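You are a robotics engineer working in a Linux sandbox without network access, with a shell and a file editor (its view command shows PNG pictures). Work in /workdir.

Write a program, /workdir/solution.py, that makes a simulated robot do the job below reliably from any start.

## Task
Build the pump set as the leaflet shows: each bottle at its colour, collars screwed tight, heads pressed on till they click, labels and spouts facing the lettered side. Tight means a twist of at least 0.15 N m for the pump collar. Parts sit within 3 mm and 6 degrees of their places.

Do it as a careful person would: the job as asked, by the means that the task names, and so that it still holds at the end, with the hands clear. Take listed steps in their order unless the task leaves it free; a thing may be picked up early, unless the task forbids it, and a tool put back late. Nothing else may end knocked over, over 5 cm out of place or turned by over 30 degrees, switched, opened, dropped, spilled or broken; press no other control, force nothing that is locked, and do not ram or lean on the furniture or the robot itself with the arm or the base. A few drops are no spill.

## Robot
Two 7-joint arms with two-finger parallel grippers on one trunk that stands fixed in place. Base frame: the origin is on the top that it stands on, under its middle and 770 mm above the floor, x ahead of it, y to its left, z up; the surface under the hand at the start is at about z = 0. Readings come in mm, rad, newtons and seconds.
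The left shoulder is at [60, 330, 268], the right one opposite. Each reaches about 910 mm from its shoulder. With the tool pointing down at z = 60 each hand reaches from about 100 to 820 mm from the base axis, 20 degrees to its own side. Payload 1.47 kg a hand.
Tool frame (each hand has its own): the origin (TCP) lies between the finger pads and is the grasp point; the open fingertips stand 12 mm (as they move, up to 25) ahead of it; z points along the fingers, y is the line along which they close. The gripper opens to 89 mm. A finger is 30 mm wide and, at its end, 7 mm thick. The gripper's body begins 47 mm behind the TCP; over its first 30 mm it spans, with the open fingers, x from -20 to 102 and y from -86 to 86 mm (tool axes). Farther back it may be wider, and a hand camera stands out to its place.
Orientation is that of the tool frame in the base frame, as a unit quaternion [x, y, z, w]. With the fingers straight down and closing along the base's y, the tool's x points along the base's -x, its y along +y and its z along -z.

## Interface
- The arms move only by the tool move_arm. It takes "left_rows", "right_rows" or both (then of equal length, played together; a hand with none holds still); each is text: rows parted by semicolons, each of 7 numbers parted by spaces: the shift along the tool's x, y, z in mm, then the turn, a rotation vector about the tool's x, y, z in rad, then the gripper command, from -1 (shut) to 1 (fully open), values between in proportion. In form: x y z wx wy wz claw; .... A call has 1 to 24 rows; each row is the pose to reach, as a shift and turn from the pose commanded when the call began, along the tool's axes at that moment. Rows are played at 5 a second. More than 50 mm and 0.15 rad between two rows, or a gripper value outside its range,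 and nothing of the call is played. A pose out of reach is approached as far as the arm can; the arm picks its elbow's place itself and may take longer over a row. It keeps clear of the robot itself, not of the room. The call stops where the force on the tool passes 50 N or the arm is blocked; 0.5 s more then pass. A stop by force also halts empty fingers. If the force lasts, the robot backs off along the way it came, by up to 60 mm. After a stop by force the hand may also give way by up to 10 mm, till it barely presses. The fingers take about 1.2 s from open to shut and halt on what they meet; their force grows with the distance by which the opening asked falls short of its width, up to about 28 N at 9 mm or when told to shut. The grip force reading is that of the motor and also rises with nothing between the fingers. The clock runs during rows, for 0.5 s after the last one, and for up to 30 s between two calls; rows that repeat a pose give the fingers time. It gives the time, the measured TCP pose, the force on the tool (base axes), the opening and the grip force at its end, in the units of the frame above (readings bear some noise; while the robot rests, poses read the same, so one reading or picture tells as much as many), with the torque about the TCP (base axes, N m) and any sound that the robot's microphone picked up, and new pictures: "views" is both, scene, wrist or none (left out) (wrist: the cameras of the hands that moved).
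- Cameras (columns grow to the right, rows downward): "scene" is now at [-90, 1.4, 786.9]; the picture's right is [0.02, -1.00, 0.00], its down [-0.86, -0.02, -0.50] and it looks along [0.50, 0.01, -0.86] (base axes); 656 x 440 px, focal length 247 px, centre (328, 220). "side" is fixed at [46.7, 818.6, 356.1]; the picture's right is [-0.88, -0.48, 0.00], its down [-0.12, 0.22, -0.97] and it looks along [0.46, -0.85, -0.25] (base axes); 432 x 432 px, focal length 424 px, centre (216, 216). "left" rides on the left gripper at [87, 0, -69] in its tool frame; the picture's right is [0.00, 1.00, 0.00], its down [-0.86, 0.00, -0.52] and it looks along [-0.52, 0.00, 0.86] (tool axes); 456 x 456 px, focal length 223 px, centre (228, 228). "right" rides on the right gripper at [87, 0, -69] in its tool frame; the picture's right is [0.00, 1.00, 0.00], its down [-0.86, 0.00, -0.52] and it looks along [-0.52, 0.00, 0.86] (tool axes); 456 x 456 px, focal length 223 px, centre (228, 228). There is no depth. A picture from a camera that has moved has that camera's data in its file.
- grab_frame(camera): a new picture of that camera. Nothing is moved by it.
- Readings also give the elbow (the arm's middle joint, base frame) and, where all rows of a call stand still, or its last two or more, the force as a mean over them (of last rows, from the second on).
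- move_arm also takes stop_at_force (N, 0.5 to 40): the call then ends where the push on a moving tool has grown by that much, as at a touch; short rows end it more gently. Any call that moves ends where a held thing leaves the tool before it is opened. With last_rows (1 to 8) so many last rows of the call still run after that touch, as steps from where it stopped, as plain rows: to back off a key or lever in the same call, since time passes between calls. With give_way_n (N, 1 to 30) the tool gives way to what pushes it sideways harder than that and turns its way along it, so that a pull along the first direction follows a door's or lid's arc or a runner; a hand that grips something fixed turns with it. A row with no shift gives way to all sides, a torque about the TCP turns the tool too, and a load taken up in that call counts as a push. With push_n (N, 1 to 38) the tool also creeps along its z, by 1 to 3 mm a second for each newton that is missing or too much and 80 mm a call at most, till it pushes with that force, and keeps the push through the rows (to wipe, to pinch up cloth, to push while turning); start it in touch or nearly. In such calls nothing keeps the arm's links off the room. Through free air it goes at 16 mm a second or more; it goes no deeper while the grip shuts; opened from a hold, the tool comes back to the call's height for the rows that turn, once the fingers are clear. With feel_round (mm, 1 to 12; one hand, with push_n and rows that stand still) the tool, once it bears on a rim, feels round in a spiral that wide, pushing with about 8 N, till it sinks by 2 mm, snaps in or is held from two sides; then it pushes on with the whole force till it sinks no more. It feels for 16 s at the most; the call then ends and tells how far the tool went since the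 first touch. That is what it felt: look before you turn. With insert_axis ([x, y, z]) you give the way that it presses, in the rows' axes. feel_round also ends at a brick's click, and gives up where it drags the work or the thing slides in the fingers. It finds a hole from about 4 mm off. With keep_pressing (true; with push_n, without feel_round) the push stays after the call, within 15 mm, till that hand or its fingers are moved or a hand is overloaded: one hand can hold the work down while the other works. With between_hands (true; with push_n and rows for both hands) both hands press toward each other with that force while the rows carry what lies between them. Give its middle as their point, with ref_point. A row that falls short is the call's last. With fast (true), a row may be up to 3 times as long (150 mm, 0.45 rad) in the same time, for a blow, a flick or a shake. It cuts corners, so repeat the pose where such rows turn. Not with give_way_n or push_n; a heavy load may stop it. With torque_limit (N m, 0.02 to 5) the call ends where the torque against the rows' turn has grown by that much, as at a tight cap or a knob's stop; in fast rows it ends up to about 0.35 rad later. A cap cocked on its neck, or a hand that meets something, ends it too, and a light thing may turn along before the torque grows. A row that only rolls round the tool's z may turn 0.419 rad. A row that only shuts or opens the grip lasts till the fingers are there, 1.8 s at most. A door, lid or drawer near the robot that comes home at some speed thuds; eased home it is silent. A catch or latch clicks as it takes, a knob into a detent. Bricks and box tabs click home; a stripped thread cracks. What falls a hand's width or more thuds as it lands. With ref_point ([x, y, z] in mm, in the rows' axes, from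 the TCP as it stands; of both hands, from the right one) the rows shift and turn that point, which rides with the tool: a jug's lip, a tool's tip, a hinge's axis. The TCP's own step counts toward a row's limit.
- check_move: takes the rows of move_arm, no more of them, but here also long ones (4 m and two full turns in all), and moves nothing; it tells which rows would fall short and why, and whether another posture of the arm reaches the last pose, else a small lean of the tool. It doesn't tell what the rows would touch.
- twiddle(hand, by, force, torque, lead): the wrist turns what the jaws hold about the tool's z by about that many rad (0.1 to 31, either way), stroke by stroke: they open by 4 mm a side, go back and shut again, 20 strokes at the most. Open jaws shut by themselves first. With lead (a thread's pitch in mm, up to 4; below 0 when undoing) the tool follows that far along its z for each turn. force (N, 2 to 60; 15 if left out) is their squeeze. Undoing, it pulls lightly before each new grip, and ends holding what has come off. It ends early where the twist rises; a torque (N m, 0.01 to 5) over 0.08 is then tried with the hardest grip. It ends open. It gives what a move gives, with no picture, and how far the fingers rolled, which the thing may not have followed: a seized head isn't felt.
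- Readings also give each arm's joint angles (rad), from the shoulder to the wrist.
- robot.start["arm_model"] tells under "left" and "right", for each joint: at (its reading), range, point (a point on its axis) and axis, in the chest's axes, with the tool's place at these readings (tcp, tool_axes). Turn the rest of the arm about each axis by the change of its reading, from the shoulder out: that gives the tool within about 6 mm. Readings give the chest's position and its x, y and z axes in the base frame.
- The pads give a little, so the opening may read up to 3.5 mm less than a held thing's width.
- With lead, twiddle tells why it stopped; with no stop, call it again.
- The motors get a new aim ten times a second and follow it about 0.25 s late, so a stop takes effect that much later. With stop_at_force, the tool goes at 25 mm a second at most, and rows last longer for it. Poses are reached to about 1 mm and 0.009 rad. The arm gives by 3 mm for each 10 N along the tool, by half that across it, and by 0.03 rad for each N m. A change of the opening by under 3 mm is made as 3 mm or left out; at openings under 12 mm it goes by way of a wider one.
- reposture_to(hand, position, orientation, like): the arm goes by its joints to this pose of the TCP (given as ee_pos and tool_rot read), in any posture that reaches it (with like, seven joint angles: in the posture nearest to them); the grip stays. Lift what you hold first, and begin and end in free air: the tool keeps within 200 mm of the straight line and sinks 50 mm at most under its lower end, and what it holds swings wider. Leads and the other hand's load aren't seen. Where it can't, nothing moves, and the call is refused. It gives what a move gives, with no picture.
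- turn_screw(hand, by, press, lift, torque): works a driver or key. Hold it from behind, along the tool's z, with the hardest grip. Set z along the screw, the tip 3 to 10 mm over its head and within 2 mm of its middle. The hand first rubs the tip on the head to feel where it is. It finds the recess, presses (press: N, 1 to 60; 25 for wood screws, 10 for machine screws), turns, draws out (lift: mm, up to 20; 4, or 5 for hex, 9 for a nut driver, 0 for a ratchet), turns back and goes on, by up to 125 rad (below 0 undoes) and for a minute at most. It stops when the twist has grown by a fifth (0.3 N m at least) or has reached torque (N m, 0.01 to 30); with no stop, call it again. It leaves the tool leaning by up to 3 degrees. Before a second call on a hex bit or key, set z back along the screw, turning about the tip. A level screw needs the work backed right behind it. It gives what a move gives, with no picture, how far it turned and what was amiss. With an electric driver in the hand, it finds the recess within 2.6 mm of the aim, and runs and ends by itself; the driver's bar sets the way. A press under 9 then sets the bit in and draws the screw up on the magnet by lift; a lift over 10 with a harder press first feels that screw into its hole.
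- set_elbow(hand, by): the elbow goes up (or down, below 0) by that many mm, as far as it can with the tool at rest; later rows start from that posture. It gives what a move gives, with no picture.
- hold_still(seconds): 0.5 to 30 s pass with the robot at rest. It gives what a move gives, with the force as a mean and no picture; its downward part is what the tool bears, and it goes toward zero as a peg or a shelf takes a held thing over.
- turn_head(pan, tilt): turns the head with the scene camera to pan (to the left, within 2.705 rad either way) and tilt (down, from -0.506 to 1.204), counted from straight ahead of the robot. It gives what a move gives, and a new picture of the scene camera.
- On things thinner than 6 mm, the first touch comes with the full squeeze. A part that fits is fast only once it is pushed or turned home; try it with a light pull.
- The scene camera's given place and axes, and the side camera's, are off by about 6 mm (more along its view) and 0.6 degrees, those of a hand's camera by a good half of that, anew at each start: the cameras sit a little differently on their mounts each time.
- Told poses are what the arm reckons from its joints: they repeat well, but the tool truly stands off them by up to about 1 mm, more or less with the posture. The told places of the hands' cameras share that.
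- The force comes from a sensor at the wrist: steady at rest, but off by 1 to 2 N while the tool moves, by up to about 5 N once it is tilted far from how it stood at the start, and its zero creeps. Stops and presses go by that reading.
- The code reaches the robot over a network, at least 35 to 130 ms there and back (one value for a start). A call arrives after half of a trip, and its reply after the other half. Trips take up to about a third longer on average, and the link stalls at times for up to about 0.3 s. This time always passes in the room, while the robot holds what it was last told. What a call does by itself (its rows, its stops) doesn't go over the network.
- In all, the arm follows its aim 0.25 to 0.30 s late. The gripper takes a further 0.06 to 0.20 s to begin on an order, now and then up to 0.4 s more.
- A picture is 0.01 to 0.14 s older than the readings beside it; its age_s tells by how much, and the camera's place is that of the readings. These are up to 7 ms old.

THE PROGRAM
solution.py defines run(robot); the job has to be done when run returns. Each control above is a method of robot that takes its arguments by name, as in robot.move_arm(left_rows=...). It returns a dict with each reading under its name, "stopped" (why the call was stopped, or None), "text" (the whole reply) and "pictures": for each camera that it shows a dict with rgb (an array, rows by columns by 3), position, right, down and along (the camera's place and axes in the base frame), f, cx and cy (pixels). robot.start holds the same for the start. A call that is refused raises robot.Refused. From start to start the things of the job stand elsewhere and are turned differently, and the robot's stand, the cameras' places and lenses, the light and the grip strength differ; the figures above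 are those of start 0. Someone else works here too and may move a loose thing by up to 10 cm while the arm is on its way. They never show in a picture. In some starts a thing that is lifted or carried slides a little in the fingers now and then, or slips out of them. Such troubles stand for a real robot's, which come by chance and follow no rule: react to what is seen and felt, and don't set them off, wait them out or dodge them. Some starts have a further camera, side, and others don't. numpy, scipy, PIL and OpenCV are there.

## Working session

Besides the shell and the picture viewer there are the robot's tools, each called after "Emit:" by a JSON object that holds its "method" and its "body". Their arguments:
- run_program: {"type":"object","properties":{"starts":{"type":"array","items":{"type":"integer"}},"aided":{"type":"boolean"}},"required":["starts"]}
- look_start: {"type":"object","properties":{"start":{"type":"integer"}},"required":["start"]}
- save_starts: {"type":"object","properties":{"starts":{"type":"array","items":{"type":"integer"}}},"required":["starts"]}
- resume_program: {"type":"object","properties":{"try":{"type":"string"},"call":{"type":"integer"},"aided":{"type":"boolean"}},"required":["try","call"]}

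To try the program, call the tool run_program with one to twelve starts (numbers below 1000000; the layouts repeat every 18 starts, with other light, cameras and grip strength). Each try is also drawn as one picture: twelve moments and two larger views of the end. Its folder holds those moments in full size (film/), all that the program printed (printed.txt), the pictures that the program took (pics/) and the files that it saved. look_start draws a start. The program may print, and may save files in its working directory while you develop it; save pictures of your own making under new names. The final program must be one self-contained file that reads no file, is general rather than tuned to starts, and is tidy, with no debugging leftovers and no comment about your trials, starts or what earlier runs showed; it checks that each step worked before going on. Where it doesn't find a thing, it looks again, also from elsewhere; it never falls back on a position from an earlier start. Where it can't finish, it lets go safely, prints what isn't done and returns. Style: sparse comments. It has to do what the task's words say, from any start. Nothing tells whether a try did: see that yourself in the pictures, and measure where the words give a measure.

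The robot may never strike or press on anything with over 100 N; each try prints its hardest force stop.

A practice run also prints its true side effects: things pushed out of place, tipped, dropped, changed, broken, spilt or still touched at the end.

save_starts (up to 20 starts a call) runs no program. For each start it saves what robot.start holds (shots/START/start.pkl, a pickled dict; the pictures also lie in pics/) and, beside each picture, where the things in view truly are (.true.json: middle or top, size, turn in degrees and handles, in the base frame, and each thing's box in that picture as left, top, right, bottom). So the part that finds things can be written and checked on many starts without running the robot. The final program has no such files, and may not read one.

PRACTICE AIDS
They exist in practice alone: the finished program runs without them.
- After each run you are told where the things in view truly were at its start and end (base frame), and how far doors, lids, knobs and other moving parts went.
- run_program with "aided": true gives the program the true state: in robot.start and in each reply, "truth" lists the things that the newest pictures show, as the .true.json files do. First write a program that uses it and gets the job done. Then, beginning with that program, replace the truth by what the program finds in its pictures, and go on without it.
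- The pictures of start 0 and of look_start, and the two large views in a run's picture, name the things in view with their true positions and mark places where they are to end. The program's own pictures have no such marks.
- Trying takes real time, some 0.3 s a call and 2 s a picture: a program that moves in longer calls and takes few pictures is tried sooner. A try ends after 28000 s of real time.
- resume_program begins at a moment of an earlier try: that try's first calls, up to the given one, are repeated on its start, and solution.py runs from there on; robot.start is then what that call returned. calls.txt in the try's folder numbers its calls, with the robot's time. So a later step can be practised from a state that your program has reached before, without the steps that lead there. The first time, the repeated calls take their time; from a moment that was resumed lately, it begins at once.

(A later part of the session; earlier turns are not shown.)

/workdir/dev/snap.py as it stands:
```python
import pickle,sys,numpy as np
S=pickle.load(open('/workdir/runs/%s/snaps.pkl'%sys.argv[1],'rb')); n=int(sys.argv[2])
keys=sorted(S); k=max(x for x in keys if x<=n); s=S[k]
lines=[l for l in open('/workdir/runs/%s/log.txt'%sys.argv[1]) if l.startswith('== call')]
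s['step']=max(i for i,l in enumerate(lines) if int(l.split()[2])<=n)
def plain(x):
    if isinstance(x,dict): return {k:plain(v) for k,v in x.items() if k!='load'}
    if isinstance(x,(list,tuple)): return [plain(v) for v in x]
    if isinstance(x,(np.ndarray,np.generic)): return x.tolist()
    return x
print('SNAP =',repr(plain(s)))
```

Emit:
{"method": "run_program", "body": {"starts": [231,232,233,234,235,236,237,238,239,240]}}

```text
start 231: the program ran to its end; ended at 915 s after 561 calls; force stops 0; side effects: none; picture: runs/048_start231/film.png
truly, at the start (base frame, mm): pump caddy middle [349.0, 77.0, 20.0], turned -154.0 degrees; teal pump bottle middle [373.0, 325.0, 64.0], turned -176.0 degrees; dip tube pump middle [455.0, -138.0, 81.0], turned -90.0 degrees; purple pump bottle middle [409.0, 195.0, 24.0], turned 136.0 degrees; dip tube pump middle [455.0, -200.0, 81.0], turned -90.0 degrees; orange pump bottle middle [238.0, 329.0, 64.0], turned 45.0 degrees; dip tube pump middle [455.0, -262.0, 81.0], turned -90.0 degrees; pump collar middle [355.0, -120.0, 18.0], turned 165.0 degrees; pump head middle [226.0, -59.0, 9.0], turned -107.0 degrees; pump collar middle [405.0, -241.0, 18.0], turned -156.0 degrees; pump head middle [339.0, -203.0, 19.0], turned 46.0 degrees; pump collar middle [399.0, -295.0, 18.0], turned -90.0 degrees; pump head middle [320.0, -310.0, 11.0], turned 123.0 degrees; pump parts rack middle [365.0, -200.0, 56.0], turned -90.0 degrees; hair roller middle [350.0, -554.0, 133.0], turned 180.0 degrees; hair roller middle [300.0, -554.0, 133.0], turned 180.0 degrees
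truly, at the end (base frame, mm): pump caddy middle [349.0, 77.0, 20.0], turned -154.0 degrees; teal pump bottle middle [416.0, 109.0, 68.0], turned -153.0 degrees; dip tube pump middle [416.0, 109.0, 93.0], turned -4.0 degrees; purple pump bottle middle [350.0, 77.0, 68.0], turned -154.0 degrees; dip tube pump middle [350.0, 78.0, 93.0], turned -34.0 degrees; orange pump bottle middle [283.0, 45.0, 68.0], turned -154.0 degrees; dip tube pump middle [282.0, 45.0, 93.0], turned -32.0 degrees; pump collar middle [416.0, 109.0, 120.0], turned 119.0 degrees; pump head middle [276.0, 57.0, 160.0], turned -154.0 degrees; pump collar middle [283.0, 45.0, 120.0], turned 127.0 degrees; pump head middle [410.0, 122.0, 160.0], turned -154.0 degrees; pump collar middle [350.0, 77.0, 120.0], turned 9.0 degrees; pump head middle [344.0, 90.0, 160.0], turned -154.0 degrees; sand satin eyeshadow palette lid middle [265.0, -634.0, 205.0], turned to -0.0 degrees (shut 0.0, open 115.0); sand satin eyeshadow palette middle [265.0, -634.0, 197.0], turned -90.0 degrees; hair roller middle [250.0, -554.0, 133.0], turned 180.0 degrees
truly, parts that move: sand satin eyeshadow palette lid turns from 0 (shut) to 115 (open) degrees: -0 at the start, -0 to -0 on the way, -0 at the end
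[747] the head sits crooked in the fingers
[793] the head has moved
The pump set is built.

start 232: the program ran to its end; ended at 768 s after 471 calls; force stops 0; side effects: none; picture: runs/048_start232/film.png
truly, at the start (base frame, mm): pump caddy middle [309.0, 163.0, 20.0], turned -122.0 degrees; teal pump bottle middle [403.0, 434.0, 64.0], turned -45.0 degrees; dip tube pump middle [486.0, -64.0, 81.0], turned -90.0 degrees; purple pump bottle middle [471.0, 321.0, 61.0], turned -133.0 degrees; dip tube pump middle [486.0, -126.0, 81.0], turned -90.0 degrees; orange pump bottle middle [258.0, 357.0, 64.0], turned 164.0 degrees; dip tube pump middle [485.0, -188.0, 81.0], turned -90.0 degrees; pump collar middle [379.0, -45.0, 18.0], turned 103.0 degrees; pump head middle [298.0, -47.0, 19.0], turned 25.0 degrees; pump collar middle [427.0, -130.0, 18.0], turned -138.0 degrees; pump head middle [312.0, -124.0, 19.0], turned -90.0 degrees; pump collar middle [429.0, -238.0, 16.0], turned 103.0 degrees; pump head middle [325.0, -211.0, 19.0], turned 159.0 degrees; pump parts rack middle [396.0, -125.0, 56.0], turned -90.0 degrees; bottle board middle [354.0, 398.0, 4.0], turned -93.0 degrees; hair roller middle [350.0, -504.0, 133.0], turned 180.0 degrees
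truly, at the end (base frame, mm): pump caddy middle [309.0, 163.0, 20.0], turned -122.0 degrees; teal pump bottle middle [348.0, 225.0, 68.0], turned -122.0 degrees; dip tube pump middle [348.0, 225.0, 93.0], turned 179.0 degrees; purple pump bottle middle [309.0, 163.0, 68.0], turned -121.0 degrees; dip tube pump middle [310.0, 163.0, 93.0], turned -2.0 degrees; orange pump bottle middle [271.0, 100.0, 68.0], turned -120.0 degrees; dip tube pump middle [271.0, 100.0, 93.0], turned -59.0 degrees; pump collar middle [348.0, 225.0, 120.0], turned 108.0 degrees; pump head middle [298.0, 170.0, 160.0], turned -121.0 degrees; pump collar middle [309.0, 163.0, 120.0], turned 0.0 degrees; pump head middle [259.0, 107.0, 160.0], turned -121.0 degrees; pump collar middle [271.0, 100.0, 120.0], turned 106.0 degrees; pump head middle [337.0, 232.0, 161.0], turned -122.0 degrees; sand satin eyeshadow palette lid middle [265.0, -584.0, 205.0], turned to -0.0 degrees (shut 0.0, open 115.0); sand satin eyeshadow palette middle [265.0, -584.0, 197.0], turned -90.0 degrees; striped box lid middle [305.0, -665.0, 377.0], turned -115.0 degrees
truly, parts that move: sand satin eyeshadow palette lid turns from 0 (shut) to 115 (open) degrees: -0 at the start, -0 to -0 on the way, -0 at the end; white drawer unit top drawer slides from 0 (shut) to 250 (open) mm: -0 at the start, -0 to -0 on the way, -0 at the end
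[537] the collar lies awkwardly
The pump set is built.

start 233: the program ran to its end; ended at 749 s after 470 calls; force stops 0; side effects: none; picture: runs/048_start233/film.png
truly, at the start (base frame, mm): pump caddy middle [290.0, 139.0, 20.0], turned 37.0 degrees; teal pump bottle middle [324.0, 348.0, 64.0], turned 8.0 degrees; dip tube pump middle [401.0, -100.0, 81.0], turned -88.0 degrees; purple pump bottle middle [415.0, 377.0, 64.0], turned 98.0 degrees; dip tube pump middle [403.0, -162.0, 81.0], turned -88.0 degrees; orange pump bottle middle [177.0, 477.0, 24.0], turned -147.0 degrees; dip tube pump middle [404.0, -224.0, 81.0], turned -88.0 degrees; pump collar middle [316.0, -102.0, 18.0], turned -88.0 degrees; pump head middle [220.0, -80.0, 19.0], turned 142.0 degrees; pump collar middle [318.0, -164.0, 18.0], turned -88.0 degrees; pump head middle [233.0, -147.0, 19.0], turned 78.0 degrees; pump collar middle [333.0, -242.0, 18.0], turned -16.0 degrees; pump head middle [263.0, -234.0, 19.0], turned 169.0 degrees; leaflet middle [609.0, 208.0, 133.0], turned -100.0 degrees; pump parts rack middle [313.0, -164.0, 56.0], turned -88.0 degrees; bottle board middle [310.0, 382.0, 4.0], turned -78.0 degrees
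truly, at the end (base frame, mm): pump caddy middle [290.0, 139.0, 20.0], turned 37.0 degrees; teal pump bottle middle [231.0, 94.0, 68.0], turned 37.0 degrees; dip tube pump middle [231.0, 94.0, 93.0], turned -84.0 degrees; purple pump bottle middle [290.0, 138.0, 68.0], turned 37.0 degrees; dip tube pump middle [290.0, 138.0, 93.0], turned 7.0 degrees; orange pump bottle middle [349.0, 182.0, 68.0], turned 37.0 degrees; dip tube pump middle [350.0, 182.0, 93.0], turned -19.0 degrees; pump collar middle [290.0, 138.0, 120.0], turned -124.0 degrees; pump head middle [239.0, 83.0, 161.0], turned 37.0 degrees; pump collar middle [231.0, 94.0, 120.0], turned -145.0 degrees; pump head middle [298.0, 127.0, 160.0], turned 37.0 degrees; pump collar middle [349.0, 182.0, 120.0], turned -80.0 degrees; pump head middle [358.0, 171.0, 160.0], turned 36.0 degrees; sand satin eyeshadow palette lid middle [215.0, -584.0, 205.0], turned to -0.0 degrees (shut 0.0, open 115.0); sand satin eyeshadow palette middle [215.0, -584.0, 197.0], turned -90.0 degrees; striped box middle [255.0, -665.0, 325.0], turned -115.0 degrees
truly, parts that move: white drawer unit top drawer slides from 0 (shut) to 250 (open) mm: -0 at the start, -0 to -0 on the way, -0 at the end; sand satin eyeshadow palette lid turns from 0 (shut) to 115 (open) degrees: -0 at the start, -0 to -0 on the way, -0 at the end
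The pump set is built.

start 234: the program ran to its end; ended at 1897 s after 994 calls; force stops 0; side effects: none; picture: runs/048_start234/film.png
truly, at the start (base frame, mm): pump caddy middle [366.0, 63.0, 20.0], turned 28.0 degrees; teal pump bottle middle [343.0, 367.0, 64.0], turned 156.0 degrees; dip tube pump middle [455.0, -138.0, 81.0], turned -90.0 degrees; purple pump bottle middle [402.0, 281.0, 64.0], turned -161.0 degrees; dip tube pump middle [455.0, -200.0, 81.0], turned -90.0 degrees; orange pump bottle middle [219.0, 232.0, 24.0], turned 175.0 degrees; dip tube pump middle [455.0, -262.0, 81.0], turned -90.0 degrees; pump collar middle [335.0, -89.0, 16.0], turned 161.0 degrees; pump head middle [268.0, -100.0, 19.0], turned 149.0 degrees; pump collar middle [378.0, -225.0, 18.0], turned -25.0 degrees; pump head middle [281.0, -200.0, 19.0], turned -90.0 degrees; pump collar middle [378.0, -313.0, 16.0], turned -7.0 degrees; pump head middle [264.0, -353.0, 11.0], turned 56.0 degrees; pump parts rack middle [365.0, -200.0, 56.0], turned -90.0 degrees; hair roller middle [350.0, -554.0, 133.0], turned 180.0 degrees; hair roller middle [300.0, -554.0, 133.0], turned 180.0 degrees
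truly, at the end (base frame, mm): pump caddy middle [366.0, 63.0, 20.0], turned 28.0 degrees; teal pump bottle middle [301.0, 29.0, 68.0], turned 29.0 degrees; dip tube pump middle [301.0, 29.0, 93.0], turned -72.0 degrees; purple pump bottle middle [366.0, 63.0, 68.0], turned 30.0 degrees; dip tube pump middle [366.0, 64.0, 93.0], turned -60.0 degrees; orange pump bottle middle [431.0, 97.0, 68.0], turned 27.0 degrees; dip tube pump middle [431.0, 97.0, 93.0], turned -63.0 degrees; pump collar middle [301.0, 29.0, 120.0], turned 169.0 degrees; pump head middle [267.0, -100.0, 19.0], turned 149.0 degrees; pump collar middle [366.0, 63.0, 120.0], turned -88.0 degrees; pump head middle [281.0, -199.0, 19.0], turned -90.0 degrees; pump collar middle [289.0, -230.0, 25.0], turned 102.0 degrees; pump head middle [264.0, -353.0, 11.0], turned 56.0 degrees; sand satin eyeshadow palette lid middle [265.0, -634.0, 205.0], turned to -0.0 degrees (shut 0.0, open 115.0); sand satin eyeshadow palette middle [265.0, -634.0, 197.0], turned -90.0 degrees; hair roller middle [250.0, -554.0, 133.0], turned 180.0 degrees
truly, parts that move: sand satin eyeshadow palette lid turns from 0 (shut) to 115 (open) degrees: -0 at the start, -0 to -0 on the way, -0 at the end
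[577] the collar slipped from the fingers
[679] no collar is within reach
[772] no collar is within reach
[868] no collar is within reach
[960] no collar is within reach
[1072] the collar isn't where it was seen
[1181] no collar is within reach
[1287] the collar isn't where it was seen
[1393] no collar is within reach
[1497] no collar is within reach
[1581] no collar is within reach
[1680] no collar is within reach
[1780] no collar is within reach
[1884] no collar is within reach
Gave up: no collar is within reach.
Not done: the collar of the orange bottle; tightening the orange bottle's collar; the head of the teal bottle; the head of the purple bottle; the head of the orange bottle; the check of the teal bottle's spout; the check of the purple bottle's spout; the check of the orange bottle's spout.

start 235: the program ran to its end; ended at 824 s after 516 calls; force stops 0; side effects: none; picture: runs/048_start235/film.png
truly, at the start (base frame, mm): pump caddy middle [378.0, 75.0, 20.0], turned 88.0 degrees; teal pump bottle middle [406.0, 288.0, 64.0], turned -70.0 degrees; dip tube pump middle [465.0, -132.0, 81.0], turned -91.0 degrees; purple pump bottle middle [482.0, 300.0, 64.0], turned 176.0 degrees; dip tube pump middle [463.0, -194.0, 81.0], turned -91.0 degrees; orange pump bottle middle [329.0, 300.0, 64.0], turned -148.0 degrees; dip tube pump middle [462.0, -256.0, 81.0], turned -91.0 degrees; pump collar middle [380.0, -131.0, 18.0], turned -91.0 degrees; pump head middle [334.0, -108.0, 19.0], turned -171.0 degrees; pump collar middle [378.0, -193.0, 18.0], turned -91.0 degrees; pump head middle [202.0, -188.0, 11.0], turned -18.0 degrees; pump collar middle [377.0, -255.0, 18.0], turned -91.0 degrees; pump head middle [317.0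, -245.0, 19.0], turned 5.0 degrees; pump parts rack middle [373.0, -192.0, 56.0], turned -91.0 degrees; hair roller middle [350.0, -554.0, 133.0], turned 180.0 degrees; hair roller middle [300.0, -554.0, 133.0], turned 180.0 degrees
truly, at the end (base frame, mm): pump caddy middle [378.0, 75.0, 20.0], turned 88.0 degrees; teal pump bottle middle [377.0, 1.0, 68.0], turned 89.0 degrees; dip tube pump middle [376.0, 1.0, 93.0], turned -62.0 degrees; purple pump bottle middle [379.0, 75.0, 68.0], turned 88.0 degrees; dip tube pump middle [378.0, 76.0, 93.0], turned -62.0 degrees; orange pump bottle middle [380.0, 150.0, 68.0], turned 89.0 degrees; dip tube pump middle [380.0, 149.0, 93.0], turned -61.0 degrees; pump collar middle [377.0, 1.0, 120.0], turned -106.0 degrees; pump head middle [390.0, 1.0, 161.0], turned 88.0 degrees; pump collar middle [380.0, 150.0, 120.0], turned -78.0 degrees; pump head middle [394.0, 149.0, 160.0], turned 89.0 degrees; pump collar middle [379.0, 75.0, 120.0], turned -77.0 degrees; pump head middle [392.0, 76.0, 161.0], turned 89.0 degrees; sand satin eyeshadow palette lid middle [265.0, -634.0, 205.0], turned to -0.0 degrees (shut 0.0, open 115.0); sand satin eyeshadow palette middle [265.0, -634.0, 197.0], turned -90.0 degrees; hair roller middle [250.0, -554.0, 133.0], turned 180.0 degrees
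truly, parts that move: sand satin eyeshadow palette lid turns from 0 (shut) to 115 (open) degrees: -0 at the start, -0 to -0 on the way, -0 at the end; white drawer unit top drawer slides from 0 (shut) to 250 (open) mm: -0 at the start, -0 to -0 on the way, -0 at the end
[628] the head has moved
The pump set is built.

start 236: the program ran to its end; ended at 792 s after 516 calls; force stops 0; side effects: none; picture: runs/048_start236/film.png
truly, at the start (base frame, mm): pump caddy middle [275.0, 108.0, 20.0], turned -131.0 degrees; teal pump bottle middle [305.0, 380.0, 64.0], turned -90.0 degrees; dip tube pump middle [405.0, -138.0, 81.0], turned -90.0 degrees; purple pump bottle middle [433.0, 383.0, 64.0], turned -89.0 degrees; dip tube pump middle [405.0, -200.0, 81.0], turned -90.0 degrees; orange pump bottle middle [183.0, 388.0, 64.0], turned -94.0 degrees; dip tube pump middle [405.0, -262.0, 81.0], turned -90.0 degrees; pump collar middle [290.0, -88.0, 16.0], turned 45.0 degrees; pump head middle [134.0, -119.0, 11.0], turned -19.0 degrees; pump collar middle [296.0, -244.0, 18.0], turned -123.0 degrees; pump head middle [231.0, -200.0, 19.0], turned -90.0 degrees; pump collar middle [287.0, -313.0, 16.0], turned -144.0 degrees; pump head middle [197.0, -259.0, 19.0], turned 150.0 degrees; pump parts rack middle [315.0, -200.0, 56.0], turned -90.0 degrees; leaflet middle [590.0, 69.0, 133.0], turned -80.0 degrees; hair roller middle [300.0, -554.0, 133.0], turned 180.0 degrees
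truly, at the end (base frame, mm): pump caddy middle [275.0, 108.0, 20.0], turned -131.0 degrees; teal pump bottle middle [323.0, 164.0, 68.0], turned -130.0 degrees; dip tube pump middle [324.0, 164.0, 93.0], turned -41.0 degrees; purple pump bottle middle [275.0, 108.0, 68.0], turned -129.0 degrees; dip tube pump middle [275.0, 108.0, 93.0], turned 22.0 degrees; orange pump bottle middle [226.0, 52.0, 68.0], turned -130.0 degrees; dip tube pump middle [225.0, 52.0, 93.0], turned -10.0 degrees; pump collar middle [275.0, 108.0, 120.0], turned 104.0 degrees; pump head middle [215.0, 60.0, 161.0], turned -131.0 degrees; pump collar middle [323.0, 164.0, 120.0], turned 127.0 degrees; pump head middle [313.0, 172.0, 160.0], turned -131.0 degrees; pump collar middle [226.0, 52.0, 120.0], turned -76.0 degrees; pump head middle [265.0, 117.0, 160.0], turned -130.0 degrees; sand satin eyeshadow palette lid middle [215.0, -634.0, 205.0], turned to -0.0 degrees (shut 0.0, open 115.0); sand satin eyeshadow palette middle [215.0, -634.0, 197.0], turned -90.0 degrees; striped box lid middle [255.0, -715.0, 377.0], turned -115.0 degrees
truly, parts that move: sand satin eyeshadow palette lid turns from 0 (shut) to 115 (open) degrees: -0 at the start, -0 to -0 on the way, -0 at the end
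The pump set is built.

start 237: the program ran to its end; ended at 868 s after 538 calls; force stops 0; side effects: none; picture: runs/048_start237/film.png
truly, at the start (base frame, mm): pump caddy middle [276.0, 51.0, 20.0], turned 38.0 degrees; teal pump bottle middle [314.0, 329.0, 64.0], turned 24.0 degrees; dip tube pump middle [411.0, -177.0, 81.0], turned -85.0 degrees; purple pump bottle middle [440.0, 299.0, 64.0], turned -111.0 degrees; dip tube pump middle [417.0, -239.0, 81.0], turned -85.0 degrees; orange pump bottle middle [197.0, 219.0, 61.0], turned 131.0 degrees; dip tube pump middle [423.0, -301.0, 81.0], turned -85.0 degrees; pump collar middle [360.0, -172.0, 18.0], turned 122.0 degrees; pump head middle [190.0, -164.0, 19.0], turned -129.0 degrees; pump collar middle [337.0, -266.0, 18.0], turned -19.0 degrees; pump head middle [282.0, -235.0, 19.0], turned 1.0 degrees; pump collar middle [329.0, -362.0, 15.0], turned 145.0 degrees; pump head middle [229.0, -333.0, 19.0], turned -127.0 degrees; striped box lid middle [255.0, -765.0, 377.0], turned -115.0 degrees; sand satin eyeshadow palette lid middle [215.0, -684.0, 205.0], turned to -0.0 degrees (shut 0.0, open 115.0); striped box middle [255.0, -765.0, 325.0], turned -115.0 degrees
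truly, at the end (base frame, mm): pump caddy middle [276.0, 51.0, 20.0], turned 38.0 degrees; teal pump bottle middle [218.0, 6.0, 68.0], turned 39.0 degrees; dip tube pump middle [218.0, 5.0, 93.0], turned -21.0 degrees; purple pump bottle middle [276.0, 52.0, 68.0], turned 38.0 degrees; dip tube pump middle [276.0, 52.0, 93.0], turned -23.0 degrees; orange pump bottle middle [335.0, 95.0, 68.0], turned 38.0 degrees; dip tube pump middle [335.0, 96.0, 93.0], turned -22.0 degrees; pump collar middle [276.0, 52.0, 120.0], turned -150.0 degrees; pump head middle [343.0, 85.0, 160.0], turned 38.0 degrees; pump collar middle [218.0, 6.0, 120.0], turned -79.0 degrees; pump head middle [227.0, -6.0, 160.0], turned 38.0 degrees; pump collar middle [335.0, 95.0, 120.0], turned -169.0 degrees; pump head middle [284.0, 41.0, 160.0], turned 38.0 degrees; sand satin eyeshadow palette lid middle [215.0, -684.0, 205.0], turned to -0.0 degrees (shut 0.0, open 115.0); hair roller middle [200.0, -604.0, 133.0], turned -180.0 degrees; sand satin eyeshadow palette middle [215.0, -684.0, 197.0], turned -90.0 degrees
truly, parts that move: sand satin eyeshadow palette lid turns from 0 (shut) to 115 (open) degrees: -0 at the start, -0 to -0 on the way, -0 at the end
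[678] the head has moved
The pump set is built.

start 238: the program ran to its end; ended at 804 s after 505 calls; force stops 0; side effects: none; picture: runs/048_start238/film.png
truly, at the start (base frame, mm): pump caddy middle [352.0, 43.0, 20.0], turned 120.0 degrees; teal pump bottle middle [349.0, 281.0, 64.0], turned 2.0 degrees; dip tube pump middle [468.0, -162.0, 81.0], turned -89.0 degrees; purple pump bottle middle [448.0, 267.0, 64.0], turned -90.0 degrees; dip tube pump middle [470.0, -224.0, 81.0], turned -89.0 degrees; orange pump bottle middle [261.0, 327.0, 64.0], turned -81.0 degrees; dip tube pump middle [471.0, -286.0, 81.0], turned -89.0 degrees; pump collar middle [394.0, -160.0, 18.0], turned -134.0 degrees; pump head middle [277.0, -164.0, 19.0], turned -89.0 degrees; pump collar middle [367.0, -237.0, 18.0], turned -62.0 degrees; pump head middle [240.0, -258.0, 8.0], turned -45.0 degrees; pump collar middle [386.0, -288.0, 18.0], turned -89.0 degrees; pump head middle [284.0, -302.0, 19.0], turned -18.0 degrees; pump parts rack middle [380.0, -226.0, 56.0], turned -89.0 degrees; leaflet middle [637.0, -43.0, 133.0], turned -92.0 degrees; hair roller middle [350.0, -604.0, 133.0], turned 180.0 degrees
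truly, at the end (base frame, mm): pump caddy middle [352.0, 43.0, 20.0], turned 120.0 degrees; teal pump bottle middle [390.0, -21.0, 68.0], turned 121.0 degrees; dip tube pump middle [390.0, -20.0, 93.0], turned -89.0 degrees; purple pump bottle middle [352.0, 44.0, 68.0], turned 121.0 degrees; dip tube pump middle [352.0, 45.0, 93.0], turned -25.0 degrees; orange pump bottle middle [314.0, 107.0, 68.0], turned 120.0 degrees; dip tube pump middle [314.0, 107.0, 93.0], turned -93.0 degrees; pump collar middle [314.0, 107.0, 120.0], turned -113.0 degrees; pump head middle [402.0, -13.0, 160.0], turned 121.0 degrees; pump collar middle [390.0, -21.0, 120.0], turned 23.0 degrees; pump head middle [326.0, 114.0, 160.0], turned 121.0 degrees; pump collar middle [352.0, 44.0, 120.0], turned -69.0 degrees; pump head middle [364.0, 52.0, 160.0], turned 121.0 degrees; sand satin eyeshadow palette lid middle [265.0, -684.0, 205.0], turned to -0.0 degrees (shut 0.0, open 115.0); hair roller middle [250.0, -604.0, 133.0], turned 180.0 degrees; sand satin eyeshadow palette middle [265.0, -684.0, 197.0], turned -90.0 degrees
truly, parts that move: sand satin eyeshadow palette lid turns from 0 (shut) to 115 (open) degrees: -0 at the start, -0 to -0 on the way, -0 at the end
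[692] the head lies awkwardly
The pump set is built.

start 239: the program ran to its end; ended at 679 s after 423 calls; force stops 0; side effects: none; picture: runs/048_start239/film.png
truly, at the start (base frame, mm): pump caddy middle [333.0, 39.0, 20.0], turned -1.0 degrees; teal pump bottle middle [344.0, 256.0, 64.0], turned -65.0 degrees; dip tube pump middle [475.0, -160.0, 81.0], turned -90.0 degrees; purple pump bottle middle [464.0, 233.0, 64.0], turned -97.0 degrees; dip tube pump middle [475.0, -222.0, 81.0], turned -90.0 degrees; orange pump bottle middle [252.0, 221.0, 64.0], turned -96.0 degrees; dip tube pump middle [476.0, -284.0, 81.0], turned -90.0 degrees; pump collar middle [390.0, -161.0, 18.0], turned -90.0 degrees; pump head middle [292.0, -142.0, 19.0], turned 150.0 degrees; pump collar middle [425.0, -218.0, 18.0], turned 58.0 degrees; pump head middle [272.0, -212.0, 19.0], turned 46.0 degrees; pump collar middle [330.0, -338.0, 15.0], turned 102.0 degrees; pump head middle [302.0, -286.0, 19.0], turned -90.0 degrees; pump parts rack middle [385.0, -223.0, 56.0], turned -90.0 degrees; hair roller middle [350.0, -604.0, 133.0], turned 180.0 degrees; hair roller middle [300.0, -604.0, 133.0], turned 180.0 degrees
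truly, at the end (base frame, mm): pump caddy middle [333.0, 39.0, 20.0], turned -1.0 degrees; teal pump bottle middle [260.0, 41.0, 68.0], turned -1.0 degrees; dip tube pump middle [260.0, 41.0, 93.0], turned -31.0 degrees; purple pump bottle middle [334.0, 40.0, 68.0], turned -1.0 degrees; dip tube pump middle [333.0, 40.0, 93.0], turned -31.0 degrees; orange pump bottle middle [408.0, 38.0, 68.0], turned -1.0 degrees; dip tube pump middle [408.0, 38.0, 93.0], turned -30.0 degrees; pump collar middle [260.0, 41.0, 120.0], turned -165.0 degrees; pump head middle [333.0, 26.0, 160.0], turned -1.0 degrees; pump collar middle [334.0, 40.0, 120.0], turned 127.0 degrees; pump head middle [407.0, 25.0, 160.0], turned -1.0 degrees; pump collar middle [408.0, 38.0, 120.0], turned 124.0 degrees; pump head middle [260.0, 27.0, 161.0], turned -1.0 degrees; sand satin eyeshadow palette lid middle [265.0, -684.0, 205.0], turned to -0.0 degrees (shut 0.0, open 115.0); hair roller middle [250.0, -604.0, 133.0], turned 180.0 degrees; sand satin eyeshadow palette middle [265.0, -684.0, 197.0], turned -90.0 degrees
truly, parts that move: sand satin eyeshadow palette lid turns from 0 (shut) to 115 (open) degrees: -0 at the start, -0 to -0 on the way, -0 at the end
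The pump set is built.

start 240: the program ran to its end; ended at 799 s after 512 calls; force stops 0; side effects: none; picture: runs/048_start240/film.png
truly, at the start (base frame, mm): pump caddy middle [341.0, 7.0, 20.0], turned -65.0 degrees; teal pump bottle middle [297.0, 280.0, 64.0], turned -53.0 degrees; dip tube pump middle [403.0, -247.0, 81.0], turned -89.0 degrees; purple pump bottle middle [388.0, 272.0, 64.0], turned 70.0 degrees; dip tube pump middle [404.0, -309.0, 81.0], turned -89.0 degrees; orange pump bottle middle [118.0, 215.0, 24.0], turned 0.0 degrees; dip tube pump middle [405.0, -371.0, 81.0], turned -89.0 degrees; pump collar middle [332.0, -197.0, 16.0], turned 21.0 degrees; pump head middle [210.0, -217.0, 19.0], turned 14.0 degrees; pump collar middle [290.0, -300.0, 18.0], turned 110.0 degrees; pump head middle [225.0, -319.0, 19.0], turned 45.0 degrees; pump collar middle [305.0, -406.0, 18.0], turned -22.0 degrees; pump head middle [226.0, -396.0, 19.0], turned 31.0 degrees; leaflet middle [586.0, 110.0, 133.0], turned -87.0 degrees; hair roller middle [300.0, -654.0, 133.0], turned 180.0 degrees; pump parts rack middle [314.0, -311.0, 56.0], turned -89.0 degrees
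truly, at the end (base frame, mm): pump caddy middle [341.0, 7.0, 20.0], turned -65.0 degrees; teal pump bottle middle [310.0, 75.0, 68.0], turned -65.0 degrees; dip tube pump middle [311.0, 75.0, 93.0], turned -34.0 degrees; purple pump bottle middle [342.0, 7.0, 68.0], turned -65.0 degrees; dip tube pump middle [342.0, 7.0, 93.0], turned -34.0 degrees; orange pump bottle middle [372.0, -59.0, 68.0], turned -65.0 degrees; dip tube pump middle [373.0, -60.0, 93.0], turned 166.0 degrees; pump collar middle [372.0, -59.0, 120.0], turned -91.0 degrees; pump head middle [360.0, -65.0, 160.0], turned -65.0 degrees; pump collar middle [342.0, 7.0, 120.0], turned -21.0 degrees; pump head middle [330.0, 1.0, 161.0], turned -65.0 degrees; pump collar middle [310.0, 75.0, 120.0], turned 47.0 degrees; pump head middle [299.0, 69.0, 161.0], turned -66.0 degrees; hair roller middle [200.0, -654.0, 133.0], turned 180.0 degrees; hair roller middle [250.0, -654.0, 133.0], turned 180.0 degrees; sand satin eyeshadow palette lid middle [215.0, -734.0, 205.0], turned to -0.0 degrees (shut 0.0, open 115.0)
truly, parts that move: sand satin eyeshadow palette lid turns from 0 (shut) to 115 (open) degrees: -0 at the start, -0 to -0 on the way, -0 at the end
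The pump set is built.
```

```bash
cd /workdir; ls; ls runs | tail -30; cat mk.sh; wc -l src/*.py
```

```text
dev
lg.sh
mk.sh
pics
runs
shots
solution.py
src
start0
042_start201
043_start201
044_start201
045_start201
046_start205
046_start206
046_start207
046_start208
046_start209
046_start210
046_start211
046_start212
047_start213
047_start215
047_start224
047_start225
047_start226
047_start227
047_start228
047_start230
048_start231
048_start232
048_start233
048_start234
048_start235
048_start236
048_start237
048_start238
048_start239
048_start240
#!/bin/sh
# mk.sh [dev "faults" [RUN CALL]]
cd /workdir
if [ "$1" = dev ]; then { cat src/*.py; echo "FAULTS = dict($2)"; [ -n "$3" ] && python3 dev/snap.py $3 $4; cat dev/wrap.py; } > solution.py; else cat src/*.py > solution.py; fi
python3 -c "import ast;ast.parse(open('solution.py').read())" && wc -l solution.py
  150 src/10_geom.py
   89 src/20_shapes.py
  213 src/30_fit.py
  205 src/40_find.py
  122 src/45_kinds.py
  364 src/50_arm.py
  228 src/60_world.py
  595 src/70_job.py
 1966 total
```

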